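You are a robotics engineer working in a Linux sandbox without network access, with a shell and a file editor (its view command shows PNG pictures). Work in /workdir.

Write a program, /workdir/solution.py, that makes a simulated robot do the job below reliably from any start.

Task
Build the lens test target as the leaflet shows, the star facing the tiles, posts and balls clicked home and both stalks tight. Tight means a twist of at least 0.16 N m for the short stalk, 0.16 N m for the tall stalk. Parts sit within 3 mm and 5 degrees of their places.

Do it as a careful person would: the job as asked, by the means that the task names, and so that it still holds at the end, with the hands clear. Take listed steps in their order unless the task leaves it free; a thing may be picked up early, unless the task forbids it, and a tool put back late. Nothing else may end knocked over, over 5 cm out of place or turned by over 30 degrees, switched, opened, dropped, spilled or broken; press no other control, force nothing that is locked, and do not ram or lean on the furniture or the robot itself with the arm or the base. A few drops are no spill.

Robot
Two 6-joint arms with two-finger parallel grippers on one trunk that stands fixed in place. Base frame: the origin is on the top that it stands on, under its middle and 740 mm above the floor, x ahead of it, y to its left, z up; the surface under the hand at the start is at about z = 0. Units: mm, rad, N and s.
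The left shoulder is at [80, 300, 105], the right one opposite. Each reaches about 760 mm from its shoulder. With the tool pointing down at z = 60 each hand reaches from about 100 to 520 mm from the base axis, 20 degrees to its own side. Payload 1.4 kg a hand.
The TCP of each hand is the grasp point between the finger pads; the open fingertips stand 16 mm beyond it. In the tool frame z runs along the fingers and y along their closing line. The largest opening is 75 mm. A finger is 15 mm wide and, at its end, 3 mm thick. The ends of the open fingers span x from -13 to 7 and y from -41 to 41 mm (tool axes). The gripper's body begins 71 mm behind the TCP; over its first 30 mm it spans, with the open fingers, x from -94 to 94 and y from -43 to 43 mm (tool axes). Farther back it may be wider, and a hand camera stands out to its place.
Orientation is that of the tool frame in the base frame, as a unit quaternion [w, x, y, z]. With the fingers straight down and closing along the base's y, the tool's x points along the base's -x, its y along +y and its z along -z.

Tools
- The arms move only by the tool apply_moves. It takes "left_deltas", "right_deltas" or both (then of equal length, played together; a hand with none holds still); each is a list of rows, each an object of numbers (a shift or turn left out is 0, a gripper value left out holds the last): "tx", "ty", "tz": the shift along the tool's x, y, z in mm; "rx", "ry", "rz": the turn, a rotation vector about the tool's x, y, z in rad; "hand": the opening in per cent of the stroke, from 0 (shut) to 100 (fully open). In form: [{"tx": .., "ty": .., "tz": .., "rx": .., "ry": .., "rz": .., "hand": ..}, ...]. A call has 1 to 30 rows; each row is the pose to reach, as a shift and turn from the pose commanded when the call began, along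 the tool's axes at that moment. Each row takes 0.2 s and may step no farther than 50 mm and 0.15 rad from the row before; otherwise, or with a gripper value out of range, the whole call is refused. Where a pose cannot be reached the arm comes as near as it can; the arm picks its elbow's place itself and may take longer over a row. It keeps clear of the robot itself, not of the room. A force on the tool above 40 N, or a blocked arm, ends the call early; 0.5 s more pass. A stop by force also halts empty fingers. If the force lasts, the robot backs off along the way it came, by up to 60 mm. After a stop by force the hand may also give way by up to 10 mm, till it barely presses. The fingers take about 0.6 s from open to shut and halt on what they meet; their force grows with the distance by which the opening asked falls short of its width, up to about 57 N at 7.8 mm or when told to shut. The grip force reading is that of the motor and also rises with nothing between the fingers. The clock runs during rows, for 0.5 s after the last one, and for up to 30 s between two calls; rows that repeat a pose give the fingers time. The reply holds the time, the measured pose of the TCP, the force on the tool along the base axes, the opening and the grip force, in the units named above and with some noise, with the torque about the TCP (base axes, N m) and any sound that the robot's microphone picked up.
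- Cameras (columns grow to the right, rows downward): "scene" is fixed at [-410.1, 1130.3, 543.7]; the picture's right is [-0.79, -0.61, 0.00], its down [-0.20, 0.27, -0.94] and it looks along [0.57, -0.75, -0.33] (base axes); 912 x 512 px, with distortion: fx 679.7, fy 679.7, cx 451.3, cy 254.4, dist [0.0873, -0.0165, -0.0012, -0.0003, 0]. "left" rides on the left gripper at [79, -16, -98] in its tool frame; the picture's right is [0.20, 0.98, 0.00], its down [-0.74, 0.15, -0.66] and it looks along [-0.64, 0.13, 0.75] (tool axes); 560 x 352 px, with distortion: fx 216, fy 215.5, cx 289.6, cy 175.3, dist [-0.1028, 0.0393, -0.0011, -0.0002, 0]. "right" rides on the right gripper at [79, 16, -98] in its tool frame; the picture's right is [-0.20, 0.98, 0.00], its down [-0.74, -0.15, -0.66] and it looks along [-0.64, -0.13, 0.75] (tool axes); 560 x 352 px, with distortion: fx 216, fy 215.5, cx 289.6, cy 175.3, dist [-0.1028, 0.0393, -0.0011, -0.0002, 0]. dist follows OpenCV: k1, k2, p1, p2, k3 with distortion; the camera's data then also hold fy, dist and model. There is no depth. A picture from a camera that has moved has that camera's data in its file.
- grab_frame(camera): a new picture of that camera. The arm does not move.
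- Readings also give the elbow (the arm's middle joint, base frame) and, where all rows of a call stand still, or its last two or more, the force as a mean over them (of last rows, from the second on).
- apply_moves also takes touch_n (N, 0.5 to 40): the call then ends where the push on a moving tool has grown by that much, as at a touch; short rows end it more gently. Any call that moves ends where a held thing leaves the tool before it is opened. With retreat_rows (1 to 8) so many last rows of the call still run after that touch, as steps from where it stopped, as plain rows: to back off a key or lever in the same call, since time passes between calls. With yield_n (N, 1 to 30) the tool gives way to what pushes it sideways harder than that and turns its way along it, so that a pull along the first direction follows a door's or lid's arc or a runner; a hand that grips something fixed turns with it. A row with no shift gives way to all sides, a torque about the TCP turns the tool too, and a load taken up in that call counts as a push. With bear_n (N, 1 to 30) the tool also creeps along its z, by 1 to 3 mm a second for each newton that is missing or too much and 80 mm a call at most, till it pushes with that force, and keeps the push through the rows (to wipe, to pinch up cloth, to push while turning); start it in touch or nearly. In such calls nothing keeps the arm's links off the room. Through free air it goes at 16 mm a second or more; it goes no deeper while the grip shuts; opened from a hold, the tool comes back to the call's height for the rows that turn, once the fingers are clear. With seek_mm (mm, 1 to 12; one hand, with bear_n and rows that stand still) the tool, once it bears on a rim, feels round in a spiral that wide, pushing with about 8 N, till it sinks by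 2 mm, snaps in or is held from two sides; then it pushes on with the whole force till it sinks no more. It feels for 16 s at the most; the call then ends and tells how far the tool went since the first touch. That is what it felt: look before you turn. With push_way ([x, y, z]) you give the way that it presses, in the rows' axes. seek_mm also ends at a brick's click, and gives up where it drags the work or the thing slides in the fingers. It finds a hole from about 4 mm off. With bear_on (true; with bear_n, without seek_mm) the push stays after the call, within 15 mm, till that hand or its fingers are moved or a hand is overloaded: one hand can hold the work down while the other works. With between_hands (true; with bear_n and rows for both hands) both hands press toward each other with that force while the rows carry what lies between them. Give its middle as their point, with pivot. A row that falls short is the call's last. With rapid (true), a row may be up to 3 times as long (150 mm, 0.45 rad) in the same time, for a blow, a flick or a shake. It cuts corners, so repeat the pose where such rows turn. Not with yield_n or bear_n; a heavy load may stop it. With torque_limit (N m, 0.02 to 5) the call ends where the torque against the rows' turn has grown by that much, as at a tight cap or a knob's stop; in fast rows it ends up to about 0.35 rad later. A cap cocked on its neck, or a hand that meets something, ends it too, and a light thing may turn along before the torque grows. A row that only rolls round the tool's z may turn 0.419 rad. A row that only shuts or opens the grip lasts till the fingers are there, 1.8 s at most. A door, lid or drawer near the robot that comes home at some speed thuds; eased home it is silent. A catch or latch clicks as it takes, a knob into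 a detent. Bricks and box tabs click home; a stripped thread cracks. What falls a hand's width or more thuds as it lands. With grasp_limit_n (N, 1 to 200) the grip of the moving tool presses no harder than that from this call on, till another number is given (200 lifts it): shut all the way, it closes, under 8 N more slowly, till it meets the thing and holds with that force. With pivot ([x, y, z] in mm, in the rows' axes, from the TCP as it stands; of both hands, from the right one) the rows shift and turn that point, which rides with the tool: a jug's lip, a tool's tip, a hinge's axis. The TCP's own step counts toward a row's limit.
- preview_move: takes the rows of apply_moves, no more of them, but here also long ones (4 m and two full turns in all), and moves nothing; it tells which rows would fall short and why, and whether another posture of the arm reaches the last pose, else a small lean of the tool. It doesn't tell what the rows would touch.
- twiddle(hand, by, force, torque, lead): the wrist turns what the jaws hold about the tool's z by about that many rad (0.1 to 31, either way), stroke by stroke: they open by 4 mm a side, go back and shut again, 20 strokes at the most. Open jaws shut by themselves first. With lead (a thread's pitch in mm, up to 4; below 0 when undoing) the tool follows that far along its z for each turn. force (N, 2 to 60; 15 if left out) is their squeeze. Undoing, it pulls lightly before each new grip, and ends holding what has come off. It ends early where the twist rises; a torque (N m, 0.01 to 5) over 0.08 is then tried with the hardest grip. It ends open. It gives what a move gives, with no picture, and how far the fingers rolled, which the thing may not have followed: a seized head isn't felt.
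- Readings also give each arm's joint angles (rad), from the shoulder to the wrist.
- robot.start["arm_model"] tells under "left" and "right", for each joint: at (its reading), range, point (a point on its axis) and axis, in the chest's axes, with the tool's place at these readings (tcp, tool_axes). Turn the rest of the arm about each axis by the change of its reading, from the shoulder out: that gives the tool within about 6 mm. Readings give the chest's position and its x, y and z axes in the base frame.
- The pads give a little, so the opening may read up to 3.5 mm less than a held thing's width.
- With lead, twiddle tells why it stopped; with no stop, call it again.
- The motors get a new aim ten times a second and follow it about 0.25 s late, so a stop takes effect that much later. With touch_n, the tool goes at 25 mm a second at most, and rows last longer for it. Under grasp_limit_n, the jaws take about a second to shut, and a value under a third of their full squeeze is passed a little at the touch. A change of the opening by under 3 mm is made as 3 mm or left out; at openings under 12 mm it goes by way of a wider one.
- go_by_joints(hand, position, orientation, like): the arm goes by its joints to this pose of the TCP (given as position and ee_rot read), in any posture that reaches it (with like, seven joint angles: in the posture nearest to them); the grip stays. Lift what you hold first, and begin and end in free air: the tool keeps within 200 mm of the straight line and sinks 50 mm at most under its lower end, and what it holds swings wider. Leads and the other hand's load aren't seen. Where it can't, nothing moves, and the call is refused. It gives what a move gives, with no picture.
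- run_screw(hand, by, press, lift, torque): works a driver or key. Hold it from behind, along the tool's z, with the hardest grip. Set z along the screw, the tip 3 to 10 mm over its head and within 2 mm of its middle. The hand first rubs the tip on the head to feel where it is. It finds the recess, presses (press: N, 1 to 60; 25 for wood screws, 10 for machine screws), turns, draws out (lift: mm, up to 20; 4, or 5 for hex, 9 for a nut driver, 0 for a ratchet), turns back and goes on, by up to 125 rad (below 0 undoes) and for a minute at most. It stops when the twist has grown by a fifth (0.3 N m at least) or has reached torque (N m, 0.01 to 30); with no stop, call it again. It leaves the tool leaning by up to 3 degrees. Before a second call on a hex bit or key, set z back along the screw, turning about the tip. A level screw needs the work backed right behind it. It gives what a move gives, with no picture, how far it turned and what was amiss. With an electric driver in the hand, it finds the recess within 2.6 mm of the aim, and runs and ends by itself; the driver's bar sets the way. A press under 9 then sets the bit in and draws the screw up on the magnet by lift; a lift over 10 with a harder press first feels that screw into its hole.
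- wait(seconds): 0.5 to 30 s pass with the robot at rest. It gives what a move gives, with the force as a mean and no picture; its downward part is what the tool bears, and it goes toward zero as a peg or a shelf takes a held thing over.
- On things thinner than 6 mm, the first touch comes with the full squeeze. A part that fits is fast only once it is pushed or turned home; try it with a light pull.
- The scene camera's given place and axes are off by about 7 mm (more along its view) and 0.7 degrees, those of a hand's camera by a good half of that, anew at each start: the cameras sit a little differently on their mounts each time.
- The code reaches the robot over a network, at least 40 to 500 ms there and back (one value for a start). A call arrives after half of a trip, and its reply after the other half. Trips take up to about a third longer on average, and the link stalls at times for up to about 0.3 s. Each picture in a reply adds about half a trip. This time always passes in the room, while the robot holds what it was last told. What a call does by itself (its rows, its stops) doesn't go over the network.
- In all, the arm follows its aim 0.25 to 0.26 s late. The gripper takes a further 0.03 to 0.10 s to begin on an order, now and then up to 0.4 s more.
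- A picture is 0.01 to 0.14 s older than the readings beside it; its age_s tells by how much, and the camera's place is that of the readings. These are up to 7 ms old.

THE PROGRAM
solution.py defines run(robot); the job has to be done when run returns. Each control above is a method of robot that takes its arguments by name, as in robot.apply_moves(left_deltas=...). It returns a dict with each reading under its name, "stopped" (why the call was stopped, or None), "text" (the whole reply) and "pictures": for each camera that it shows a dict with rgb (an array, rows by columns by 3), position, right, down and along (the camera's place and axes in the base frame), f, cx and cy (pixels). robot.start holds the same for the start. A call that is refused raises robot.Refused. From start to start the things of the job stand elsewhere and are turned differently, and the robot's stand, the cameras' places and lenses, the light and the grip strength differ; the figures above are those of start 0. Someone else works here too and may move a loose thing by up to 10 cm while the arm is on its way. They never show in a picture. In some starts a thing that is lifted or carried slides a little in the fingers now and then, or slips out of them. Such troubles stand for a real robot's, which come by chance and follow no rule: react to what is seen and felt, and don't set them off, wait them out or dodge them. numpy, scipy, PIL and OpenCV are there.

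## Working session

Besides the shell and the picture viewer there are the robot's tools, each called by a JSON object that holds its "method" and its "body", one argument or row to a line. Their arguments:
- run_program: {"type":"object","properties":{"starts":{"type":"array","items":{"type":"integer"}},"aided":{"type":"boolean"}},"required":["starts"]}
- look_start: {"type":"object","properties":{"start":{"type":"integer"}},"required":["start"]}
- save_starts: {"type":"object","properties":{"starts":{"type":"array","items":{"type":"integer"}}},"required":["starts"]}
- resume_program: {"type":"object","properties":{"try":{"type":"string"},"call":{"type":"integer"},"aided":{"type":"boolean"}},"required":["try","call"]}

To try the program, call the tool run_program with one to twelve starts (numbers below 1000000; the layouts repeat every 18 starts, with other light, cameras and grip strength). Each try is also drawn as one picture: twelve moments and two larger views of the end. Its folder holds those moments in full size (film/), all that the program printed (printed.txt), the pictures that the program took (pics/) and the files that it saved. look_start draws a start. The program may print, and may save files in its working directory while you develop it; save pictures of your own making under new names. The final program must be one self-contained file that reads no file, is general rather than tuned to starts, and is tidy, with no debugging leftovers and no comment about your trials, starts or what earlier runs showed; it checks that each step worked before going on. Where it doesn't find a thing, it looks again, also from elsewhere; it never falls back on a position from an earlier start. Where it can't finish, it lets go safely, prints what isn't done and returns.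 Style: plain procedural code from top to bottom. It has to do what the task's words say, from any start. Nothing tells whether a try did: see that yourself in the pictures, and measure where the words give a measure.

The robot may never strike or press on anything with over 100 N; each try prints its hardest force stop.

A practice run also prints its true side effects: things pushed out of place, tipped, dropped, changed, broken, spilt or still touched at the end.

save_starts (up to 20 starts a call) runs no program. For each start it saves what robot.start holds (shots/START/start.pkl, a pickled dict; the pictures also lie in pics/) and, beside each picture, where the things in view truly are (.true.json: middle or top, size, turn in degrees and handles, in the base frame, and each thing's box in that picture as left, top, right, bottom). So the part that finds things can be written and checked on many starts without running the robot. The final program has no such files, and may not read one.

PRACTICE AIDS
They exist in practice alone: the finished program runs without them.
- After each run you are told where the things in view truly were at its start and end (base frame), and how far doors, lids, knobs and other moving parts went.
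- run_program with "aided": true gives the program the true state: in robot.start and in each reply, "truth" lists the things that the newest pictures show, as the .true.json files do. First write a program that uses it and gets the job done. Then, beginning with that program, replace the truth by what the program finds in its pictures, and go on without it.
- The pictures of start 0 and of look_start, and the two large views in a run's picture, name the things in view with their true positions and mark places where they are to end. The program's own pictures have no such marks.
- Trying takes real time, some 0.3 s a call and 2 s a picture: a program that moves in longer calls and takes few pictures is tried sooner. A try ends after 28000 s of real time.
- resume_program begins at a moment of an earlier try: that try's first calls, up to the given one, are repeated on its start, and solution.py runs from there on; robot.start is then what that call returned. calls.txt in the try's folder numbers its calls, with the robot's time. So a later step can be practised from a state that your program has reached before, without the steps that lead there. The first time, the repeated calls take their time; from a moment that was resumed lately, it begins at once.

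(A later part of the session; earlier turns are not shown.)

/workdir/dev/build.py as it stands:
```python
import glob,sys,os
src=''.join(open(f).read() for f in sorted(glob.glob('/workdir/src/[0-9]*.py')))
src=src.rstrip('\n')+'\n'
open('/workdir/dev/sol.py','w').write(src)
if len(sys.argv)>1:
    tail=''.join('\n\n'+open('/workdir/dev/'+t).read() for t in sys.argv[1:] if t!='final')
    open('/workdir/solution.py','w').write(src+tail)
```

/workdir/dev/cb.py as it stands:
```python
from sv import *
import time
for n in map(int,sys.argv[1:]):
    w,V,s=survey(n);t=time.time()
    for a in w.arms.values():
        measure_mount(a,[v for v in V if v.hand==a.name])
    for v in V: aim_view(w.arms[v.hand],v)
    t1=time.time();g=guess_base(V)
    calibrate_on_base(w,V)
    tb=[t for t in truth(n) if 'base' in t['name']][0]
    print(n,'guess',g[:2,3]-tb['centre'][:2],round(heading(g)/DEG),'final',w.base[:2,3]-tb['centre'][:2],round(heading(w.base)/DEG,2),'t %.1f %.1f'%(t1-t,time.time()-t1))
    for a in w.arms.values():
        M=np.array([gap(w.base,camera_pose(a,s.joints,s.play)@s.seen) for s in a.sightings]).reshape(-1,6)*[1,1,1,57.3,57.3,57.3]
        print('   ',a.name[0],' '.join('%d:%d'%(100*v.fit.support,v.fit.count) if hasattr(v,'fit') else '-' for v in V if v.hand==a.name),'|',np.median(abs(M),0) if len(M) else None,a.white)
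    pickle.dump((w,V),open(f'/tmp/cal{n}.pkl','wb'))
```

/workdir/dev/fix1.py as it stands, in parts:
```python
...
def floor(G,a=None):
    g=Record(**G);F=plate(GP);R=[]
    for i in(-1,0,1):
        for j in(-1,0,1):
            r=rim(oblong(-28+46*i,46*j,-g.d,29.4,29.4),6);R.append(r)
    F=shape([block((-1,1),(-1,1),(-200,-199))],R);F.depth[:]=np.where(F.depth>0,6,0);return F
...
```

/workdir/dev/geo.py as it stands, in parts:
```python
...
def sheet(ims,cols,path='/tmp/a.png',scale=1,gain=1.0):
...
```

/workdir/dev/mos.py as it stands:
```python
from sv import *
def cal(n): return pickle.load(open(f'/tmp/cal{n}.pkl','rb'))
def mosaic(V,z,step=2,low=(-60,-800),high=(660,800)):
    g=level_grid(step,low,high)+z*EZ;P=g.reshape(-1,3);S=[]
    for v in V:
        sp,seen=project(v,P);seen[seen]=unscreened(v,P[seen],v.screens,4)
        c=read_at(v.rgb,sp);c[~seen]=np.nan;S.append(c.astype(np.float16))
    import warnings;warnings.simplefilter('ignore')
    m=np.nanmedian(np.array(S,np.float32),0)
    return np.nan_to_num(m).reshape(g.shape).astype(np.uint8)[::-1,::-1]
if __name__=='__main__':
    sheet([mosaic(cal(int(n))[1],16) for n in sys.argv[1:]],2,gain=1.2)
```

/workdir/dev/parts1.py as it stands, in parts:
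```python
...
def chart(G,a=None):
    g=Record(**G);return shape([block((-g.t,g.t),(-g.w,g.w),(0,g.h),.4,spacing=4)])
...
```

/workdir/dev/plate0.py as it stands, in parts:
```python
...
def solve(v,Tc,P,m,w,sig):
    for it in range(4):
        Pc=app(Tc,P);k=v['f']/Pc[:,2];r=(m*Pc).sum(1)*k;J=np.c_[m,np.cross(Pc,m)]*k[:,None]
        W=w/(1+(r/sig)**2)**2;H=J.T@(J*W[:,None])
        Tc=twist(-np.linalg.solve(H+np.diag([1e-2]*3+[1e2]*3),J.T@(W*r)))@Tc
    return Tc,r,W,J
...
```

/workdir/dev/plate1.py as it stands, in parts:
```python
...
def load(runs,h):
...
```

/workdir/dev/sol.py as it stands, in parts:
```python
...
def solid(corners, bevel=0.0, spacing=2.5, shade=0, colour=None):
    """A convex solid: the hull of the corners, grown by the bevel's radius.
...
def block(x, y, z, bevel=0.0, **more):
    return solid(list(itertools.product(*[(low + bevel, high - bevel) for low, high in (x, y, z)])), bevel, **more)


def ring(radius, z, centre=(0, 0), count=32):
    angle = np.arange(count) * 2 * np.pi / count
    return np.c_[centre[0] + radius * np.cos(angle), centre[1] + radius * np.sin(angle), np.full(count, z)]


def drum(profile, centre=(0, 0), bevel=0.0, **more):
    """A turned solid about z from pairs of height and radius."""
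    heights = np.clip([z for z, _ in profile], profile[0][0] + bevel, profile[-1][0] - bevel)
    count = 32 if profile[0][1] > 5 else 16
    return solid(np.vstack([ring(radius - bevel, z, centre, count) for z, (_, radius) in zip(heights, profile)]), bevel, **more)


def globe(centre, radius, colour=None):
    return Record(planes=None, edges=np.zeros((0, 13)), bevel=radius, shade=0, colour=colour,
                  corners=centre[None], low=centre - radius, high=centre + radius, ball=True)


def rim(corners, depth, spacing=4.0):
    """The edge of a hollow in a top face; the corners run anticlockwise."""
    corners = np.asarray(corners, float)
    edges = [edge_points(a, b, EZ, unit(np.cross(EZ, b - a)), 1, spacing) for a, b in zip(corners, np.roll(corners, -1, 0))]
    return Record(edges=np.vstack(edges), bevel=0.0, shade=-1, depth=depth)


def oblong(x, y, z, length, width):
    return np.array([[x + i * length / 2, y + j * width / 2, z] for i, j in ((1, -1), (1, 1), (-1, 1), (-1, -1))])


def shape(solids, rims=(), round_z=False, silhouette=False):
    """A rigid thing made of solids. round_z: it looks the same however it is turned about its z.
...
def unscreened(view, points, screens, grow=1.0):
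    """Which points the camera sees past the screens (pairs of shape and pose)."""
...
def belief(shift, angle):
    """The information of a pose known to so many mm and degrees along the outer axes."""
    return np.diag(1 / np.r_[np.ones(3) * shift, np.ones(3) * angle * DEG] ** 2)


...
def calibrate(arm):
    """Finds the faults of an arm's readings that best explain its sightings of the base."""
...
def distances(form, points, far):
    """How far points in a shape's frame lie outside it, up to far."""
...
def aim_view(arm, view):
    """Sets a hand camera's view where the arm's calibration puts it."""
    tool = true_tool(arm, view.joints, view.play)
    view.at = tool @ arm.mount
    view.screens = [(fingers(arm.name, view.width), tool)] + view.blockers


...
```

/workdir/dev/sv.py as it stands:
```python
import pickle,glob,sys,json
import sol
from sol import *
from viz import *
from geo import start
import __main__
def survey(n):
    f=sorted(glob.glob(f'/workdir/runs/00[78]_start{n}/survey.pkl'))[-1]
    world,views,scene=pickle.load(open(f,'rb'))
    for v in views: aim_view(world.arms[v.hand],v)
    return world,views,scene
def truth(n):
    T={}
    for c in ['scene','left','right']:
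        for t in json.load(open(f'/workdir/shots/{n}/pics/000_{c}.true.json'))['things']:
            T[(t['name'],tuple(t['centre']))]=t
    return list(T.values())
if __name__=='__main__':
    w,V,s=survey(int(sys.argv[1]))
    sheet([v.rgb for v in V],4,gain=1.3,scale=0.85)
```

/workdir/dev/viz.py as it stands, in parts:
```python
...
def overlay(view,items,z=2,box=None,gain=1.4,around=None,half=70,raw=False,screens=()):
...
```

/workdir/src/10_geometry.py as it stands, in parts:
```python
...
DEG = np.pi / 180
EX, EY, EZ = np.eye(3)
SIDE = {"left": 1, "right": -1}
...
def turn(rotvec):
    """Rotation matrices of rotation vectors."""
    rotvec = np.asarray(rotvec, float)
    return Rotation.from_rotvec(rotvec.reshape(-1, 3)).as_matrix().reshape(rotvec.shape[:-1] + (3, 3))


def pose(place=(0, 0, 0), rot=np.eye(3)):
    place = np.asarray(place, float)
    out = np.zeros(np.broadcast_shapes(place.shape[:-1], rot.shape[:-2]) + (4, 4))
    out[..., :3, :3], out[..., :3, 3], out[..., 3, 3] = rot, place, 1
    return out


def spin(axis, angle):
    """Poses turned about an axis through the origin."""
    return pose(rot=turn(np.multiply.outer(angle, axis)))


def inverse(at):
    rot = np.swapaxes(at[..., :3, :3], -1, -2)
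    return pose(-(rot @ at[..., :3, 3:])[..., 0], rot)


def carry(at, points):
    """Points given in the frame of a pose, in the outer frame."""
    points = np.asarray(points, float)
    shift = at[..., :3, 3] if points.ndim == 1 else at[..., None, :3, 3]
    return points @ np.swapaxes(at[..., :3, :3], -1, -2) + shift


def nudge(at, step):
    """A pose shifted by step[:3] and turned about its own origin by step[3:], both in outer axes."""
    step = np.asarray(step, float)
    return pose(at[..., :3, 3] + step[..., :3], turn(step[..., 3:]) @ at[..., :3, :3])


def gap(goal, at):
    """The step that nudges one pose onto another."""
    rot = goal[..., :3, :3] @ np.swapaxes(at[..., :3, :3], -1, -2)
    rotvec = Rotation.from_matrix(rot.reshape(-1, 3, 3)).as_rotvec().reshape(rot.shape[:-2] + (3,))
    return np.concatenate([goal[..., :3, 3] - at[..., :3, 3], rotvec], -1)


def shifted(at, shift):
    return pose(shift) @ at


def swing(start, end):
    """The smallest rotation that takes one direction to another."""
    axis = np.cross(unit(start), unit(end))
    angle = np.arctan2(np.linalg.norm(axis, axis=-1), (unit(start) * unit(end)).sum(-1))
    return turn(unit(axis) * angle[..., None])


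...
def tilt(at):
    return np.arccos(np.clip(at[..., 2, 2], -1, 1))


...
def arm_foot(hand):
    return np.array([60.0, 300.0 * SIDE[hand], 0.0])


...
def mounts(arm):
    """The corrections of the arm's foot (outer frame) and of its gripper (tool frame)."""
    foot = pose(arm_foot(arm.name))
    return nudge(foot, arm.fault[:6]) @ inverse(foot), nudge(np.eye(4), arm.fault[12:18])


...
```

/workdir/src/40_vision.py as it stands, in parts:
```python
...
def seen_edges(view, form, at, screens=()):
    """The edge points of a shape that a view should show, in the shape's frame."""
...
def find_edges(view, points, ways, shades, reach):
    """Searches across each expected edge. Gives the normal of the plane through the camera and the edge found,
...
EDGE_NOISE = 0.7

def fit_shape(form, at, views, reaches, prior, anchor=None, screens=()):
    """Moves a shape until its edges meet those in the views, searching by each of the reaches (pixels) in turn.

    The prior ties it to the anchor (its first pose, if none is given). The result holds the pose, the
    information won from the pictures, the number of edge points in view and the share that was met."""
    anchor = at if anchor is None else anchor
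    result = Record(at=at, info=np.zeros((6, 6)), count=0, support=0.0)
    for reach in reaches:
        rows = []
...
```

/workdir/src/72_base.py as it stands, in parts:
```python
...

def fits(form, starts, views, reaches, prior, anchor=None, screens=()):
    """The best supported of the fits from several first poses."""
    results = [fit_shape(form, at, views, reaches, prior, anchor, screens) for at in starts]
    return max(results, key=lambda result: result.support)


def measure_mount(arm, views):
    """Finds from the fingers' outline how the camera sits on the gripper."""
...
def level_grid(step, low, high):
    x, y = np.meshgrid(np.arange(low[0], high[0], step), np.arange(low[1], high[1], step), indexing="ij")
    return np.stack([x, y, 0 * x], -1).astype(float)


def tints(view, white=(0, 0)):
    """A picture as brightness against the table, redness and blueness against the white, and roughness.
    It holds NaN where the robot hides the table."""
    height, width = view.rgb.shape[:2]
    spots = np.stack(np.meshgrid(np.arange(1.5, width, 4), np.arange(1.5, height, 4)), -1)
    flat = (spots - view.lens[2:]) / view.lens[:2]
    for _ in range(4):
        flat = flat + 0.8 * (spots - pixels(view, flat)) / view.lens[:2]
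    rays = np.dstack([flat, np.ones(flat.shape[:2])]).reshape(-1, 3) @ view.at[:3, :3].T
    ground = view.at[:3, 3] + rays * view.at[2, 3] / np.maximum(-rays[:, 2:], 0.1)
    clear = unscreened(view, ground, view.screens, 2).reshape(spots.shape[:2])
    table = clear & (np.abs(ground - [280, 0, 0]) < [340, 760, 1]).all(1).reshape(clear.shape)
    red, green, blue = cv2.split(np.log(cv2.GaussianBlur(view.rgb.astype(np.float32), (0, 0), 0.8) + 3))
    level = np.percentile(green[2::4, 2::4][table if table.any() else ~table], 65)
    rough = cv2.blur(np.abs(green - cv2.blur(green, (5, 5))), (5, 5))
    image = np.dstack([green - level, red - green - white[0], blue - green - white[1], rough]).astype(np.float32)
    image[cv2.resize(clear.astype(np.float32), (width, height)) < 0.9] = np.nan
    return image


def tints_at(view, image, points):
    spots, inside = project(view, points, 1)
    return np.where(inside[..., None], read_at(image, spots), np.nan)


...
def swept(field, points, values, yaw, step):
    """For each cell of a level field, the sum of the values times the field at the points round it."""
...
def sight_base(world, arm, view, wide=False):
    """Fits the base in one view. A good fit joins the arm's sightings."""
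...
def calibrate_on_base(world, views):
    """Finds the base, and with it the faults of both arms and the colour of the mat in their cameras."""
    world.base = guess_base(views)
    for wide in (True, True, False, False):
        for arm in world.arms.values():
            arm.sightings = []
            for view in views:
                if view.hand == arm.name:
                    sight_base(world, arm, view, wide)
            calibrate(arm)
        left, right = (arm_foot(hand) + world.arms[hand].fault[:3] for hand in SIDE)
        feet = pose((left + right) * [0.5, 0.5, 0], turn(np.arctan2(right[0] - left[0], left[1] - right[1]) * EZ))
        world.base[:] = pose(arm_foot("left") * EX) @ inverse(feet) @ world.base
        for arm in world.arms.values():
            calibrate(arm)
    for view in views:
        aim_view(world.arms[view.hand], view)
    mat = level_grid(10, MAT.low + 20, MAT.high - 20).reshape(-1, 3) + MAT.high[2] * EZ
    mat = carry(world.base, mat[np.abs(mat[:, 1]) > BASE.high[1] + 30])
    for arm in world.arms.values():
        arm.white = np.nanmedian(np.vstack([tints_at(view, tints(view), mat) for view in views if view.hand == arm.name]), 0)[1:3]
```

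```bash
cd /workdir/dev; python3 - <<'E'
p='../src/72_base.py';s=open(p).read()
s=s.replace("""        left, right = (arm_foot(hand) + world.arms[hand].fault[:3] for hand in SIDE)
        feet = pose((left + right) * [0.5, 0.5, 0], turn(np.arctan2(right[0] - left[0], left[1] - right[1]) * EZ))
        world.base[:] = pose(arm_foot("left") * EX) @ inverse(feet) @ world.base
""","""        drift = np.mean([gap(mounts(arm)[0] @ world.base, world.base) for arm in world.arms.values()], 0)
        world.base[:] = nudge(world.base, -drift * [1, 1, 0, 0, 0, 1])
""")
s=s.replace('''def fits(form, starts, views, reaches, prior, anchor=None, screens=()):
    """The best supported of the fits from several first poses."""
    results = [fit_shape(form, at, views, reaches, prior, anchor, screens) for at in starts]
    return max(results, key=lambda result: result.support)


''','')
open(p,'w').write(s)
p='../src/40_vision.py';s=open(p).read()
s=s[:s.index('def fit_shape')]+'''def fit_shape(form, at, views, reaches, prior, anchor=None, screens=(), slack=0.01):
    """Moves a shape until its edges meet those in the views, searching by each of the reaches (pixels) in turn.

    The prior ties it to the anchor (its first pose, if none is given); slack is how far each camera may lie off.
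    The result holds the pose, the information won, the number of edge points in view and the share that was met."""
    anchor = at if anchor is None else anchor
    offsets = np.zeros((len(views), 3))
    result = Record(at=at, info=np.zeros((6, 6)), count=0, support=0.0)
    for reach in reaches:
        looks, tie = [], prior
        for view, offset in zip(views, offsets):
            points, ways, shades, _ = seen_edges(view, form, shifted(at, offset), screens)
            if len(points) > 3:
                normals, weights = find_edges(view, carry(at, points) + offset, ways @ at[:3, :3].T, shades, reach)
                looks.append((points, normals, normals @ view.at[:3, 3], weights, offset))
        if not looks:
            return result
        if form.round_z:
            axis = np.r_[0, 0, 0, at[:3, 2]]
            anchor = pose(anchor[:3, 3], swing(at[:3, 2], anchor[:3, 2]) @ at[:3, :3])
            tie = prior + 1e8 * np.outer(axis, axis)
        for _ in range(3):
            info, pull, met, updates = 0, tie @ gap(anchor, at), [], []
            for points, normals, levels, weights, offset in looks:
                levers = points @ at[:3, :3].T
                misses = ((levers + at[:3, 3] + offset) * normals).sum(1) - levels
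                slopes = np.c_[normals, np.cross(levers, normals)]
                trusted = slopes.T * weights / (1 + (2.5 * misses / reach) ** 2) ** 2 / EDGE_NOISE ** 2
                own, push = trusted @ slopes, -trusted @ misses
                give = np.linalg.inv(own[:3, :3] + np.eye(3) / slack ** 2)
                free = give @ (push[:3] - offset / slack ** 2)
                info, pull = info + own - own[:, :3] @ give @ own[:3], pull + push - own[:, :3] @ free
                met.extend(weights * np.exp(-(misses / 0.9) ** 2))
                updates.append((offset, free, give @ own[:3]))
            step = np.linalg.solve(info + tie, pull)
            at = nudge(at, step)
            for offset, free, coupling in updates:
                offset += free - coupling @ step
        result = Record(at=at, info=info, count=len(met), support=np.mean(met))
    return result


def fits(form, starts, views, reaches, prior, anchor=None, screens=()):
    """The best supported of the fits from several first poses."""
    results = [fit_shape(form, at, views, reaches, prior, anchor, screens) for at in starts]
    return max(results, key=lambda result: result.support)
'''
open(p,'w').write(s)
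E
cat > ../src/32_parts.py <<'E'


# ---------------------------------------------------------------- the parts and their seats on the base

BASE_TOP, MAT_TOP, POCKET = 28.0, 8.0, 6.0
TILE_ROWS = (("black", "grey", "white"), ("yellow", "purple", "teal"), ("blue", "green", "red"))
TILE_PLACES = {colour: (18 - 46 * row, 46 * column - 46) for row, colours in enumerate(TILE_ROWS)
               for column, colour in enumerate(colours)}
SOCKETS = {"right": (80, -85), "left": (80, 85)}
STUDS = {"tall": (0.5, 114), "short": (-73, 114)}
STALK_HEIGHTS = {"tall": 80.0, "short": 45.0}
RAMP_PLACE = (-35, -114)
SOCKET_HEIGHT, STUD_HEIGHT, POST_HEIGHT, BALL_MIDDLE = 12.0, 10.0, 118.0, 26.4

# Mean and spread of brightness, redness, blueness and roughness (see tints).
COLOURS = {
    "mat": ((0, 0, 0, 0), (0.35, 0.025, 0.03, 0.03)),
    "table": ((-0.1, 0.14, -0.19, 0), (0.35, 0.035, 0.045, 0.03)),
    "white": ((0.18, -0.04, 0.11, 0.02), (0.2, 0.04, 0.05, 0.06)),
    "grey": ((-0.45, -0.04, 0.13, 0.02), (0.25, 0.04, 0.06, 0.05)),
    "black": ((-1.4, -0.02, 0.09, 0.04), (0.45, 0.08, 0.13, 0.12)),
    "yellow": ((-0.15, 0.13, -1.4, 0.02), (0.4, 0.08, 0.35, 0.08)),
    "purple": ((-0.9, 0.62, 0.82, 0.04), (0.4, 0.2, 0.25, 0.1)),
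    "teal": ((-0.25, -1.15, 0.19, 0.03), (0.4, 0.35, 0.15, 0.1)),
    "blue": ((-0.85, -0.33, 0.85, 0.04), (0.4, 0.18, 0.25, 0.1)),
    "green": ((-0.35, -0.78, -0.53, 0.03), (0.4, 0.25, 0.2, 0.1)),
    "red": ((-1.1, 1.08, 0.05, 0.04), (0.4, 0.25, 0.18, 0.1)),
    "orange": ((-0.25, 0.62, -0.7, 0.02), (0.3, 0.12, 0.2, 0.06)),
    "walnut": ((-0.75, 0.25, -0.35, 0.04), (0.35, 0.09, 0.14, 0.08)),
    "brass": ((-0.5, 0.21, -0.85, 0.08), (0.45, 0.08, 0.3, 0.08)),
    "steel": ((-0.5, 0, 0.03, 0.07), (0.3, 0.04, 0.05, 0.05)),
    "mirror": ((-0.45, 0, 0.04, 0.11), (0.35, 0.05, 0.07, 0.045)),
    "print": ((-0.35, -0.02, 0.08, 0.09), (0.3, 0.03, 0.04, 0.07)),
}

BASE = shape([block((-100, 100), (-150, 150), (-16.3, 0), 0.4, spacing=6, shade=1)]
             + [block((x - 12.3, x + 12.3), (y - 14.4, y + 14.4), (0, SOCKET_HEIGHT), 0.5, spacing=4) for x, y in SOCKETS.values()]
             + [drum([(0, 2.8), (STUD_HEIGHT, 2.8)], place) for place in STUDS.values()],
             [rim(oblong(x, y, 0, 29.4, 29.4), POCKET) for x, y in TILE_PLACES.values()]
             + [rim(oblong(*RAMP_PLACE, 0, 101.3, 37.3), POCKET)]
             + [rim(oblong(x, y, SOCKET_HEIGHT, 16.9, 21), SOCKET_HEIGHT) for x, y in SOCKETS.values()])
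MAT = shape([block((-185, 135), (-420, 420), (-BASE_TOP, MAT_TOP - BASE_TOP), spacing=8)])
LEAFLET = shape([solid([(x + 0.28 * z, y, z - BASE_TOP) for x in (143, 260) for y in (-205, 205) for z in (0, 285)], spacing=500)])
TABLE = shape([block((-2000, 2000), (-2000, 2000), (-500, 0), spacing=5000)])
POST_HOLDER = shape([block((-14, 14), (-15.5, 15.5), (0, 11.5), 0.4)])
CHART_HOLDER = shape([block((-7.5, 7.5), (-87.5, 87.5), (0, 14), 0.4, spacing=5)])

TILES = {colour: shape([block((-13.95, 13.95), (-13.95, 13.95), (0, 17.9), 0.8, colour=colour)]) for colour in TILE_PLACES}
POST = shape([block(x, (-9.9, 9.9), (0, POST_HEIGHT), 0.4, spacing=4, colour="steel") for x in ((2.65, 8), (-8, -2.65))]
             + [block((-3, 3), (-4.8, 4.8), (0, POST_HEIGHT - 0.1), spacing=8, colour="steel"),
                drum([(POST_HEIGHT - 1, 3), (129.3, 3), (130.8, 1.8)])])
CHART = shape([block((-2, 2), (-79, 79), (0, 102), 0.4, spacing=3, colour="print")])
RAIL = shape([block((-10, 10), (-100, 100), (0, 12), 0.5, spacing=3, colour="orange")],
             [rim(ring(3.7, 12, (0, y), 16), 12) for y in (-85, 85)])
RAMP = shape([solid([(x, y, z) for y in (-17.9, 17.9) for x, z in ((-50, 0), (50, 0), (50, 67.8), (-50, 12.3))],
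                    spacing=3, colour="walnut")])
STALKS = {kind: shape([drum([(0, 12.8), (14, 12.8)], bevel=0.5, colour=colour), drum([(13, 6.45), (top, 6.45)], colour=colour),
                       drum([(top - 1, 3), (top + 7.7, 3), (top + 8.9, 2)])], round_z=True)
          for (kind, top), colour in zip(STALK_HEIGHTS.items(), ("black", "brass"))}
BALLS = {colour: shape([globe(BALL_MIDDLE * EZ, 18.95, colour), drum([(0, 9), (14, 9)], colour="black")], round_z=True)
         for colour in ("grey", "mirror")}


def new_part(kind, name, form, seat, rests, turns):
    """seat: its pose on the base. rests: the tilts (rotation vectors in degrees) in which it can lie.
    turns: in how many ways about z it fits its seat."""
    return Record(kind=kind, name=name, form=form, seat=pose(seat), rests=pose(rot=turn(np.array(rests) * DEG)), turns=turns,
                  at=None, placed=False)


def new_parts():
    """The parts in the order of the leaflet."""
    upright, over_x, over_y = (0, 0, 0), (90, 0, 0), (0, 90, 0)
    parts = [new_part("tile", colour + " tile", TILES[colour], (x, y, -POCKET), [upright, over_x], 4)
             for colour, (x, y) in TILE_PLACES.items()]
    parts += [new_part("post", side + " post", POST, (x, y, 0), [upright, over_x, over_y], 2) for side, (x, y) in SOCKETS.items()]
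    x = SOCKETS["left"][0]
    parts += [new_part("chart", "star chart", CHART, (x, 0, SOCKET_HEIGHT), [upright], 1),
              new_part("rail", "rail", RAIL, (x, 0, POST_HEIGHT), [upright, over_y], 2),
              new_part("ramp", "ramp", RAMP, (*RAMP_PLACE, -POCKET), [upright, over_x, (-90, 0, 0)], 1)]
    parts += [new_part("stalk", kind + " stalk", STALKS[kind], (x, y, 0), [upright, (0, lying, 0)], 24)
              for (kind, (x, y)), lying in zip(STUDS.items(), (95.5, 101.5))]
    parts += [new_part("ball", colour + " ball", BALLS[colour], (*STUDS[kind], STALK_HEIGHTS[kind]), [(0, 77, 0), upright], 24)
              for colour, kind in zip(BALLS, STUDS)]
    return parts
E
cat > ../src/74_search.py <<'E'


# ---------------------------------------------------------------- finding the parts

CELL = 3.0
LEVELS = (7, 20, 45, 75, 100)


def floor_at(world, points):
    """The height of the table, the mat or the plate under points."""
    local = carry(inverse(world.base), points)[..., :2]
    on_mat, on_plate = (((local > form.low[:2]) & (local < form.high[:2])).all(-1) for form in (MAT, BASE))
    return np.where(on_plate, BASE_TOP, MAT_TOP * on_mat)


def likeness(tint, colour):
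    """From 0 to 1: how like a colour, and how unlike the bare mat and table, the tints are."""
    def near(name):
        mean, spread = np.array(COLOURS[name], np.float32)
        return np.exp(-((((tint - mean) / spread) ** 2).sum(-1) / 5) ** 2)

    return near(colour) * (1 - np.maximum(near("mat"), near("table")))


def tint_of(world, view):
    if not hasattr(view, "tint"):
        view.tint = tints(view, world.arms[view.hand].white)
    return view.tint


def tint_map(world, views, low, high):
    """The median tints that the views show at points on some levels over the floor."""
    grid = level_grid(CELL, low, high)
    grid[..., 2] = floor_at(world, grid)
    levels = []
    for height in LEVELS:
        rows = []
        for strip in np.array_split(grid + height * EZ, 4):
            stack = np.sort([tints_at(view, tint_of(world, view), strip) for view in views], 0)
            count = np.isfinite(stack).sum(0, keepdims=True)
            rows.append(sum(np.take_along_axis(stack, index, 0)[0] for index in ((count - 1) // 2, count // 2)) / 2)
        levels.append(np.nan_to_num(np.concatenate(rows)))
    return Record(points=grid, tints=levels, free=np.ones((len(LEVELS),) + grid.shape[:2], bool))


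def explain(chart, form, at):
    """Takes the cells of a known thing out of the search."""
    for free, height in zip(chart.free, LEVELS):
        free &= distances(form, carry(inverse(at), chart.points.reshape(-1, 3) + height * EZ), 4).reshape(free.shape) > 3


def resting(form, rest):
    """The tilted shape with its middle over the origin and its lowest point on z = 0."""
    lowest = min(carry(rest, piece.corners)[:, 2].min() - piece.bevel for piece in form.solids)
    return shifted(rest, -np.r_[carry(rest, form.centre)[:2], lowest])


def candidates(chart, part, count):
    """The poses in which the part's sections best match the map, for each way that it can lie."""
    form, found = part.form, []
    colours = sorted({piece.colour for piece in form.solids} - {None})
    fields = {colour: [likeness(tint, colour) * free for tint, free in zip(chart.tints, chart.free)] for colour in colours}
    patch = level_grid(CELL / 2, [-form.radius - 12] * 2, [form.radius + 12] * 2).reshape(-1, 3)
    for rest in (resting(form, rest) for rest in part.rests):
        sections = []
        for level, height in enumerate(LEVELS):
            local = carry(inverse(rest), patch + height * EZ)
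            away = distances(form, local, 20)
            for colour in colours:
                own = np.min([distances(shape([piece]), local, 20) for piece in form.solids if piece.colour == colour], 0)
                inside, around = own < 1, (away > 6) & (own < 12)
                if inside.any():
                    values = inside - 0.6 * around * inside.sum() / around.sum()
                    sections.append((fields[colour][level], patch[inside | around], values[inside | around], inside.sum()))
        yaws = np.arange(0, 2 * np.pi, 7 / form.radius) if tilt(rest) > 0.1 or not form.round_z else [0]
        best, best_yaw = np.zeros((2,) + chart.free.shape[1:])
        for yaw in yaws:
            score = sum(swept(*section[:3], yaw, CELL) for section in sections) / sum(section[3] for section in sections)
            best, best_yaw = np.maximum(score, best), np.where(score > best, yaw, best_yaw)
        for _ in range(count):
            cell = np.unravel_index(best.argmax(), best.shape)
            found.append((best[cell], pose(chart.points[cell], turn(best_yaw[cell] * EZ)) @ rest))
            best[np.linalg.norm(chart.points - chart.points[cell], axis=-1) < 20] = 0
    top = max(score for score, _ in found)
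    return [(score,at) for score, at in found if score > max(0.08, 0.4 * top)]
E
python3 build.py
export OMP_NUM_THREADS=1 OPENBLAS_NUM_THREADS=1; (python3 cb.py 0 1 2 3 4 5 6 7 8 > /tmp/o1 2>&1 &  python3 cb.py 9 10 11 12 13 14 15 16 17 > /tmp/o2 2>&1; wait); cat /tmp/o1 /tmp/o2 | grep -c final
cat > d0.py <<'E'
from mos import *
import time
for n in map(int,sys.argv[1:]):
    w,V=cal(n);t=time.time();C=tint_map(w,V,(-30,-780),(600,780));print('map',time.time()-t)
    for f in(BASE,LEAFLET):explain(C,f,w.base)
    for f,a in w.trunk: explain(C,f,a)
    T=truth(n)
    for p in new_parts():
        t=time.time();c=candidates(C,p,2)
        print(p.name,'%.1fs'%(time.time()-t),[tt['centre'][:2] for tt in T if p.name.split()[-1] in tt['name'] and (p.name in tt['name'] or p.kind=='post')],' '.join('%.2f:%s t%d'%(s,carry(a,p.form.centre)[:2].round(),tilt(a)/DEG) for s,a in c))
E
python3 d0.py 0 15
```

```text
18
map 1.6325180530548096
black tile 0.4s [[396.0, 419.0]] 0.92:[390. 420.] t0 0.73:[ 300. -120.] t0 0.84:[387. 417.] t89 0.82:[ 300. -120.] t89
grey tile 0.3s [[237.0, 502.0]] 0.87:[ 291. -198.] t0 0.85:[231. 504.] t0 0.85:[ 288. -198.] t89 0.84:[228. 501.] t89
white tile 0.3s [[458.0, 528.0]] 0.86:[453. 531.] t0 0.36:[ 330. -762.] t0 0.88:[450. 528.] t89
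yellow tile 0.4s [[182.0, 414.0]] 0.90:[174. 417.] t0 0.39:[183. 435.] t0 0.90:[174. 414.] t89 0.38:[177. 435.] t89
purple tile 0.4s [[479.0, 346.0]] 0.94:[474. 345.] t0 0.86:[471. 345.] t89
teal tile 0.4s [[342.0, 393.0]] 0.92:[336. 393.] t0 0.90:[333. 390.] t89
blue tile 0.4s [[240.0, 277.0]] 0.92:[234. 279.] t0 0.93:[234. 276.] t89
green tile 0.4s [[395.0, 366.0]] 0.93:[390. 366.] t0 0.86:[387. 366.] t89
red tile 0.4s [[507.0, 429.0]] 0.91:[504. 432.] t0 0.40:[519. 444.] t0 0.86:[501. 429.] t89 0.39:[483. 420.] t89
right post 2.5s [[420.0, -70.0], [420.0, -135.0]] 0.47:[ 420. -132.] t0 0.45:[492. -90.] t0 0.62:[ 489. -138.] t89 0.60:[ 489. -117.] t89 0.75:[ 495. -123.] t89 0.71:[ 495. -144.] t89
left post 2.6s [[420.0, -70.0], [420.0, -135.0]] 0.47:[ 420. -132.] t0 0.45:[492. -90.] t0 0.62:[ 489. -138.] t89 0.60:[ 489. -117.] t89 0.75:[ 495. -123.] t89 0.71:[ 495. -144.] t89
star chart 2.0s [[482.0, -140.0]] 0.45:[516. -75.] t0 0.43:[537. -78.] t0
rail 1.5s [[209.0, 82.0]] 0.72:[204.  81.] t0 0.68:[204.  60.] t0 0.76:[201.  81.] t89 0.71:[204.  60.] t89
ramp 2.1s [[387.0, -313.0]] 0.64:[ 375. -312.] t0 0.53:[ 393. -303.] t0 0.66:[ 390. -312.] t89 0.65:[ 366. -291.] t89 0.69:[ 366. -309.] t89 0.62:[ 396. -300.] t89
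tall stalk 0.5s [] 0.68:[ 297. -120.] t0 0.59:[390. 420.] t0 0.88:[ 318. -144.] t95 0.63:[ 306. -126.] t95
short stalk 0.4s [] 0.66:[330. -81.] t0 0.40:[177. 435.] t0 0.82:[339. -96.] t101 0.61:[339. -66.] t101
grey ball 0.7s [] 0.87:[ 285. -198.] t76 0.64:[228. 501.] t76 0.78:[ 285. -195.] t0 0.60:[231. 498.] t0
mirror ball 0.7s [[81.0, -147.0]] 0.59:[ 492. -156.] t76 0.57:[ 492. -132.] t76 0.53:[ 489. -165.] t0 0.51:[ 297. -117.] t0
map 1.7019319534301758
black tile 0.3s [[374.0, 265.0]] 0.88:[372. 270.] t0 0.77:[ 345. -192.] t0 0.84:[ 342. -192.] t89 0.79:[369. 267.] t89
grey tile 0.3s [[241.0, 461.0]] 0.87:[ 312. -246.] t0 0.76:[237. 465.] t0 0.83:[ 309. -249.] t89 0.81:[234. 462.] t89
white tile 0.4s [[461.0, 505.0]] 0.83:[456. 510.] t0 0.91:[453. 507.] t89 0.41:[ 309. -381.] t89
yellow tile 0.3s [[191.0, 339.0]] 0.88:[186. 342.] t0 0.89:[186. 339.] t89
purple tile 0.3s [[445.0, 268.0]] 0.93:[444. 270.] t0 0.89:[438. 270.] t89
teal tile 0.3s [[410.0, 343.0]] 0.94:[405. 345.] t0 0.89:[402. 345.] t89
blue tile 0.3s [[481.0, 428.0]] 0.95:[477. 432.] t0 0.88:[474. 429.] t89
green tile 0.3s [[512.0, 330.0]] 0.92:[510. 333.] t0 0.39:[516. 315.] t0 0.87:[507. 333.] t89
red tile 0.3s [[282.0, 266.0]] 0.93:[279. 270.] t0 0.90:[276. 267.] t89
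right post 2.3s [[420.0, -120.0], [420.0, -185.0]] 0.56:[ 429. -183.] t0 0.48:[ 426. -111.] t0 0.60:[ 501. -186.] t89 0.57:[ 498. -165.] t89 0.74:[ 501. -180.] t89 0.71:[ 501. -159.] t89
left post 2.3s [[420.0, -120.0], [420.0, -185.0]] 0.56:[ 429. -183.] t0 0.48:[ 426. -111.] t0 0.60:[ 501. -186.] t89 0.57:[ 498. -165.] t89 0.74:[ 501. -180.] t89 0.71:[ 501. -159.] t89
star chart 1.9s [[482.0, -190.0]] 0.40:[ 414. -777.] t0 0.37:[ 393. -774.] t0
rail 1.4s [[162.0, 57.0]] 0.72:[156.  57.] t0 0.67:[153.  36.] t0 0.79:[159.  57.] t89 0.72:[156.  36.] t89
ramp 2.0s [[314.0, -349.0]] 0.64:[ 309. -348.] t0 0.61:[405. 729.] t0 0.69:[ 321. -351.] t89 0.63:[ 306. -321.] t89 0.68:[ 297. -336.] t89 0.63:[ 330. -336.] t89
tall stalk 0.5s [] 0.88:[ 342. -192.] t0 0.58:[369. 267.] t0 0.63:[ 318. -219.] t95 0.55:[387. 288.] t95
short stalk 0.3s [[345.0, -120.0]] 0.76:[ 342. -117.] t0 0.37:[183. 354.] t0 0.63:[ 354. -126.] t101 0.62:[ 354. -105.] t101
grey ball 0.7s [] 0.87:[ 306. -240.] t76 0.61:[234. 462.] t76 0.75:[ 306. -243.] t0 0.60:[234. 459.] t0
mirror ball 0.7s [] 0.56:[ 498. -213.] t76 0.51:[ 342. -189.] t76 0.54:[ 498. -219.] t0 0.53:[ 339. -189.] t0
```

```bash
cd /workdir/dev; python3 - <<'E'
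p='../src/72_base.py';s=open(p).read()
s=s.replace('''def tints(view, white=(0, 0)):
    """A picture as brightness against the table, redness and blueness against the white, and roughness.
    It holds NaN where the robot hides the table."""''','''def tints(view, white=(0, 0), screens=()):
    """A picture as brightness against the table, redness and blueness against the white, and roughness.
    It holds NaN where the robot or the screens hide the table."""''')
s=s.replace("clear = unscreened(view, ground, view.screens, 2)","clear = unscreened(view, ground, view.screens + list(screens), 2)")
open(p,'w').write(s)
p='../src/32_parts.py';s=open(p).read()
s=s.replace('"mirror": ((-0.45, 0, 0.04, 0.11), (0.35, 0.05, 0.07, 0.045))','"mirror": ((-0.45, 0.03, 0, 0.11), (0.4, 0.07, 0.11, 0.04))')
s=s.replace('''POST_HOLDER = shape([block((-14, 14), (-15.5, 15.5), (0, 11.5), 0.4)])
CHART_HOLDER = shape([block((-7.5, 7.5), (-87.5, 87.5), (0, 14), 0.4, spacing=5)])
''','''HOLDER_PLACES = {"right post": (40, -265), "left post": (40, -200), "star chart": (102, -270)}
HOLDERS = shape([block((x - a, x + a), (y - b, y + b), (MAT.high[2], MAT.high[2] + height), 0.4)
                 for (x, y), (a, b, height) in zip(HOLDER_PLACES.values(), [(14, 15.5, 11.5)] * 2 + [(7.5, 87.5, 14)])])
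''')
open(p,'w').write(s)
E
cat > ../src/74_search.py <<'E'


# ---------------------------------------------------------------- finding the parts

CELL = 3.0
LEVELS = (7, 20, 45, 75, 100)


def floor_at(world, points):
    """The height of the table, the mat or the plate under points."""
    local = carry(inverse(world.base), points)[..., :2]
    on_mat, on_plate = (((local > form.low[:2]) & (local < form.high[:2])).all(-1) for form in (MAT, BASE))
    return np.where(on_plate, BASE_TOP, MAT_TOP * on_mat)


def known_things(world, without=None):
    """What may hide a part: pairs of shape and pose."""
    parts = [(part.form, part.at) for part in world.parts if part.at is not None and part is not without]
    return [(form, world.base) for form in (BASE, HOLDERS, LEAFLET)] + parts


def likeness(tint, colour):
    """From 0 to 1: how like a colour, and how unlike the bare mat and table, the tints are."""
    def near(name):
        mean, spread = np.array(COLOURS[name], np.float32)
        return np.exp(-((((tint - mean) / spread) ** 2).sum(-1) / 5) ** 2)

    return near(colour) * (1 - np.maximum(near("mat"), near("table")))


def tint_map(world, views, low, high, screens):
    """The median tints that the views show, past the screens, at points on some levels over the floor."""
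    grid = level_grid(CELL, low, high)
    grid[..., 2] = floor_at(world, grid)
    images, levels = [tints(view, world.arms[view.hand].white, screens) for view in views], []
    for height in LEVELS:
        rows = []
        for strip in np.array_split(grid + height * EZ, 4):
            stack = np.sort([tints_at(view, image, strip) for view, image in zip(views, images)], 0)
            count = np.isfinite(stack).sum(0, keepdims=True)
            middle = sum(np.take_along_axis(stack, index, 0)[0] for index in ((count - 1) // 2, count // 2)) / 2
            rows.append(np.where(count[0] > 1, middle, 0))
        levels.append(np.concatenate(rows))
    return Record(points=grid, tints=levels)


def resting(form, rest):
    """The tilted shape with its middle over the origin and its lowest point on z = 0."""
    lowest = min(carry(rest, piece.corners)[:, 2].min() - piece.bevel for piece in form.solids)
    return shifted(rest, -np.r_[carry(rest, form.centre)[:2], lowest])


def candidates(chart, part, count=3):
    """The poses in which the part's sections best match the map, for each way that it can lie."""
    form, found = part.form, []
    colours = sorted({piece.colour for piece in form.solids} - {None})
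    fields = {colour: [likeness(tint, colour) for tint in chart.tints] for colour in colours}
    patch = level_grid(CELL / 2, [-form.radius - 12] * 2, [form.radius + 12] * 2).reshape(-1, 3)
    for rest in (resting(form, rest) for rest in part.rests):
        sections = []
        for level, height in enumerate(LEVELS):
            local = carry(inverse(rest), patch + height * EZ)
            away = distances(form, local, 20)
            for colour in colours:
                own = np.min([distances(shape([piece]), local, 20) for piece in form.solids if piece.colour == colour], 0)
                inside, around = own < 1, (away > 6) & (own < 12)
                if inside.any():
                    values = inside - 0.6 * around * inside.sum() / around.sum()
                    sections.append((fields[colour][level], patch[inside | around], values[inside | around], inside.sum()))
        yaws = np.arange(0, 2 * np.pi, 7 / form.radius) if tilt(rest) > 0.1 or not form.round_z else [0]
        best, best_yaw = np.zeros((2,) + chart.points.shape[:2])
        for yaw in yaws:
            score = sum(swept(*section[:3], yaw, CELL) for section in sections) / sum(section[3] for section in sections)
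            best, best_yaw = np.maximum(score, best), np.where(score > best, yaw, best_yaw)
        for _ in range(count):
            cell = np.unravel_index(best.argmax(), best.shape)
            found.append((best[cell], pose(chart.points[cell], turn(best_yaw[cell] * EZ)) @ rest))
            best[np.linalg.norm(chart.points - chart.points[cell], axis=-1) < 20] = 0
    top = max(score for score, _ in found)
    return [at for score, at in found if score > max(0.08, 0.5 * top)]


def colour_match(world, form, at, views, screens):
    """From 0 to 1: how well the views show the colours of the shape's solids."""
    matches = []
    for piece in (piece for piece in form.solids if piece.colour):
        middle = piece.corners.mean(0)
        inner = middle + 6 * np.vstack([np.eye(3), -np.eye(3)]) if piece.ball else middle + 0.6 * (piece.corners - middle)
        others = [(shape([other]), at) for other in form.solids if other.colour not in (None, piece.colour)]
        points, values = carry(at, inner), []
        for view in views:
            seen = unscreened(view, points, screens + others)
            values.extend(likeness(tints_at(view, view.tint, points[seen]), piece.colour))
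        matches.append((np.nansum(values) + 0.5) / (np.isfinite(values).sum() + 1))
    return np.mean(matches)


def best_views(world, views, form, at, screens, count):
    """The views that show a shape largest."""
    sizes = [len(seen_edges(view, form, at, screens)[0]) / np.linalg.norm(view.at[:3, 3] - carry(at, form.centre)) ** 2
             for view in views]
    chosen = [views[index] for index in np.argsort(sizes)[::-1][:count] if sizes[index] > 0.2 * max(sizes)]
    for view in chosen:
        if not hasattr(view, "tint"):
            view.tint = tints(view, world.arms[view.hand].white)
    return chosen


def variants(part, at):
    """The poses that a coarse search cannot tell from this one."""
    steps = {"tile": (0, 30, 60), "ramp": (0, 180), "ball": range(0, 360, 45) if tilt(at) > 0.5 else (0,), "post": (0, 45, 90, 135)}
    middle = pose(carry(at, BALL_MIDDLE * EZ if part.kind == "ball" else part.form.centre))
    return middle @ spin(EZ, np.array(steps.get(part.kind, (0,))) * DEG) @ inverse(middle) @ at


def appraise(world, part, starts, views, reaches=(7, 5, 3, 2), slack=1.2):
    """Fits a part from several first poses. Gives the result whose edges and colours agree best, with that score."""
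    screens, best = known_things(world, part), Record(score=0.0)
    for start in starts:
        near = best_views(world, views, part.form, start, screens, 5)
        for at in variants(part, start) if near else ():
            result = fit_shape(part.form, at, near, reaches, belief((6, 6, 4), (5, 5, 15)), None, screens, slack)
            result.colour = colour_match(world, part.form, result.at, near, screens)
            result.score = result.support * (0.3 + 0.7 * result.colour) * result.count / (result.count + 20)
            best = result if result.score > best.score else best
    return best
E
python3 build.py
cat > d1.py <<'E'
from mos import *
import time
def crop(w,V,p):
    vs=best_views(w,V,p.form,p.at,known_things(w,p),1)
    if not vs: return np.zeros((160,160,3),np.uint8)
    v=vs[0];h=int(np.clip(1.1*p.form.radius*216/np.linalg.norm(v.at[:3,3]-carry(p.at,p.form.centre))+6,20,170))
    return cv2.resize(overlay(v,[(p.form,p.at)],z=2,around=carry(p.at,p.form.centre),half=h),(160,160),interpolation=cv2.INTER_AREA if h>40 else cv2.INTER_CUBIC)
if __name__=='__main__':
  for n in map(int,sys.argv[1:]):
    w,V=cal(n);t=time.time();w.parts=new_parts();T=truth(n);out=[]
    for p in w.parts:
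        if p.name in HOLDER_PLACES:
            p.at=w.base@pose((*HOLDER_PLACES[p.name],MAT_TOP-BASE_TOP))
    for p in w.parts:
        if p.name in HOLDER_PLACES:
            r=appraise(w,p,[p.at@spin(EY,a*DEG) for a in((-4,4) if p.kind=='chart' else (0,))],V);p.at=r.at;p.r=r
    for a in w.arms.values():
        a.sightings=[]
        for v in V:
            if v.hand==a.name: sight_base(w,a,v)
        calibrate(a)
    for v in V: aim_view(w.arms[v.hand],v)
    for kind in('post','chart','ramp','rail','tile','stalk','ball'):
        if kind not in('post','chart','rail'): C=tint_map(w,V,(-30,-780),(600,780),known_things(w))
        for p in w.parts:
            if p.kind==kind:
                c=[p.at] if p.at is not None else candidates(C,p)
                p.r=r=appraise(w,p,c,V);p.at=getattr(r,'at',None)
                if p.at is None: out.append(p.name+' MISSING');continue
                c=carry(p.at,p.form.centre);d=[np.array(tt['centre'])-c for tt in T if p.name.split()[-1] in tt['name'] and (p.name in tt['name'] or p.kind=='post')]
                d=min(np.linalg.norm(x) for x in d) if d else -1
                out.append('%s %d/%d%s%s'%(p.name[:2]+p.kind[:2],100*r.support,100*r.colour,' d%d'%d if d>12 else '',' t%d'%(tilt(p.at)/DEG) if tilt(p.at)>.25 else ''))
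    print(n,'%.0fs'%(time.time()-t),', '.join(out),flush=True)
    for v in V: v.__dict__.pop('tint',None)
    pickle.dump((w,V),open(f'/tmp/det{n}.pkl','wb'))
E
export OMP_NUM_THREADS=1 OPENBLAS_NUM_THREADS=1; (python3 d1.py 0 1 2 3 4 5 6 7 8 > /tmp/o1 2>&1 &  python3 d1.py 9 10 11 12 13 14 15 16 17 > /tmp/o2 2>&1; wait); cat /tmp/o1 /tmp/o2
```

```text
0 27s ripo 59/52, lepo 66/30, stch 66/48 d12, rara 30/51 d29 t101, rara 91/65, blti 90/96, grti 94/83, whti 72/86, yeti 84/95 t20, puti 92/92, teti 91/90, blti 89/86, grti 90/95, reti 91/95, tast 85/93 t95, shst 75/85 t101, grba 94/90 t76, miba 62/62 t78
1 27s ripo 78/45, lepo 66/49, stch 65/56 d14, rara 68/38, rara 95/51, blti 46/84 d12, grti 89/72, whti 71/80, yeti 91/92, puti 89/91, teti 88/93, blti 82/92 t20, grti 85/95, reti 89/92, tast 82/91 t95, shst 76/72, grba 85/73 t76, miba 70/78 t75
2 28s ripo 69/46, lepo 70/44, stch 75/46 d17, rara 17/54 d1143, rara 87/57, blti 88/91, grti 85/82, whti 81/86, yeti 90/91, puti 93/95, teti 94/96, blti 86/96, grti 89/96, reti 88/92, tast 75/87, shst 74/72, grba 83/86 t76, miba 47/62 t70
3 27s ripo 56/50, lepo 67/28, stch 61/80, rara 60/37, rara 86/65, blti 90/96, grti 92/73, whti 75/85, yeti 89/79, puti 90/86, teti 88/97, blti 94/97, grti 94/89, reti 89/85, tast 80/91 t95, shst 75/73, grba 67/73, miba 67/78 t77
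4 26s ripo 70/34 d12, lepo 59/50, stch 55/78 d13, rara 14/62 d1004, rara 95/66, blti 84/87, grti 89/72, whti 80/75, yeti 85/93, puti 92/92, teti 93/93, blti 93/97, grti 92/90, reti 78/91 t17, tast 71/84, shst 74/76, grba 83/92 t75, miba 71/72 t76
5 26s ripo 63/53, lepo 56/52, stch 55/61, rara 51/54, rara 94/60, blti 94/91, grti 89/84, whti 75/85, yeti 92/94, puti 91/93, teti 84/94, blti 92/92, grti 90/92, reti 95/82, tast 77/84 t89, shst 79/74, grba 84/90 t76, miba 69/81 t76
6 28s ripo 62/52, lepo 57/38, stch 61/87 d14, rara 46/40 d12, rara 86/69, blti 83/89, grti 88/70, whti 77/80, yeti 84/86 t17, puti 93/90, teti 91/95, blti 91/94, grti 90/91, reti 91/93, tast 70/90, shst 76/90 t101, grba 85/90 t76, miba 72/77 t77
7 30s ripo 60/39, lepo 54/34, stch 65/66, rara 25/57 d1034, rara 89/61, blti 91/94, grti 87/76, whti 76/73, yeti 93/88, puti 95/90, teti 91/87, blti 90/92, grti 94/90, reti 95/83, tast 74/94 t95, shst 66/84 t102, grba 78/92 t76, miba 32/59 t58
8 29s ripo 51/43, lepo 46/44, stch 63/75, rara 19/51 d1067 t89, rara 58/62 d23, blti 70/97 t20, grti 81/80, whti 75/82, yeti 70/91 t22, puti 86/96, teti 89/96, blti 85/95, grti 81/87, reti 86/90, tast 68/91 t94, shst 64/71, grba 67/72 t74, miba 60/77 t74
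9 27s ripo 63/55, lepo 57/43, stch 63/67, rara 21/47 d1074, rara 95/64, blti 86/95, grti 86/82, whti 80/76, yeti 90/87 t17, puti 93/93, teti 94/94, blti 92/95, grti 88/97 t17, reti 92/86, tast 74/85, shst 78/70, grba 84/94 t76, miba 74/81 t78
10 28s ripo 64/48, lepo 62/35, stch 74/71, rara 58/31, rara 88/61, blti 92/91, grti 88/83, whti 79/84, yeti 81/91 t16, puti 94/97, teti 90/98, blti 91/95, grti 89/93, reti 92/90, tast 72/86, shst 76/76 t100, grba 86/87 t76, miba 45/60 t79
11 28s ripo 58/45, lepo 70/33, stch 62/54, rara 30/26 d20 t93, rara 93/56, blti 85/93, grti 90/76, whti 72/86, yeti 92/91, puti 93/92, teti 91/95, blti 85/93 t26, grti 92/96, reti 88/89, tast 73/86, shst 75/81 t102, grba 89/93 t76, miba 57/76 t77
12 26s ripo 74/47, lepo 60/53, stch 59/74, rara 15/56 d1075 t98, rara 90/66, blti 76/95, grti 86/73, whti 68/84, yeti 91/94, puti 90/90, teti 90/96, blti 86/90, grti 81/93 t22, reti 87/89, tast 86/92 t95, shst 81/83 t101, grba 77/78 t76, miba 78/62 t77
13 26s ripo 70/57, lepo 67/51, stch 68/72, rara 67/44, rara 90/69, blti 82/87, grti 93/70, whti 85/81, yeti 90/87, puti 91/94, teti 92/96, blti 91/88, grti 89/96, reti 81/96 t20, tast 75/84, shst 71/75 t101, grba 89/86 t76, miba 73/72 t76
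14 28s ripo 64/46, lepo 61/41, stch 62/85, rara 55/41, rara 85/72, blti 83/93, grti 82/79, whti 74/74 t16, yeti 54/89 t21, puti 91/89, teti 75/95, blti 82/96 t18, grti 92/96, reti 88/88, tast 81/90 t95, shst 78/73, grba 86/81 t75, miba 75/87 t75
15 29s ripo 58/47, lepo 50/35, stch 55/88, rara 43/43, rara 91/65, blti 86/89, grti 95/72, whti 89/84 t21, yeti 87/88 t25, puti 94/90, teti 91/95, blti 95/95, grti 93/97, reti 95/89, tast 69/90, shst 75/72, grba 85/91 t76, miba 71/64 t76
16 29s ripo 55/38, lepo 59/44, stch 65/66, rara 24/31 d23 t91, rara 89/54, blti 81/92, grti 46/59 t84, whti 67/84, yeti 89/95, puti 91/94, teti 90/92, blti 90/92, grti 82/96 t16, reti 82/93 t22, tast 76/82 t95, shst 63/76 t102, grba 81/85 t77, miba 61/75 t74
17 28s ripo 74/45, lepo 59/48, stch 62/67 d12, rara 50/40, rara 94/63, blti 87/95, grti 93/81, whti 85/79, yeti 93/87, puti 95/93, teti 94/94, blti 93/95, grti 90/97, reti 94/87, tast 76/90, shst 74/65 t100, grba 89/78 t76, miba 78/68 t76
```

```bash
cd /workdir/dev; cat > d2.py <<'E'
from d1 import *
def det(n): return pickle.load(open(f'/tmp/det{n}.pkl','rb'))
if __name__=='__main__':
    ims=[]
    for n in range(18):
        w,V=det(n)
        for nm in sys.argv[1:]:
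            ims.append(crop(w,V,[p for p in w.parts if p.name==nm][0]))
    sheet(ims,9,scale=1.3)
E
python3 d2.py ramp "mirror ball" "star chart"
```

```text
(no output)
```

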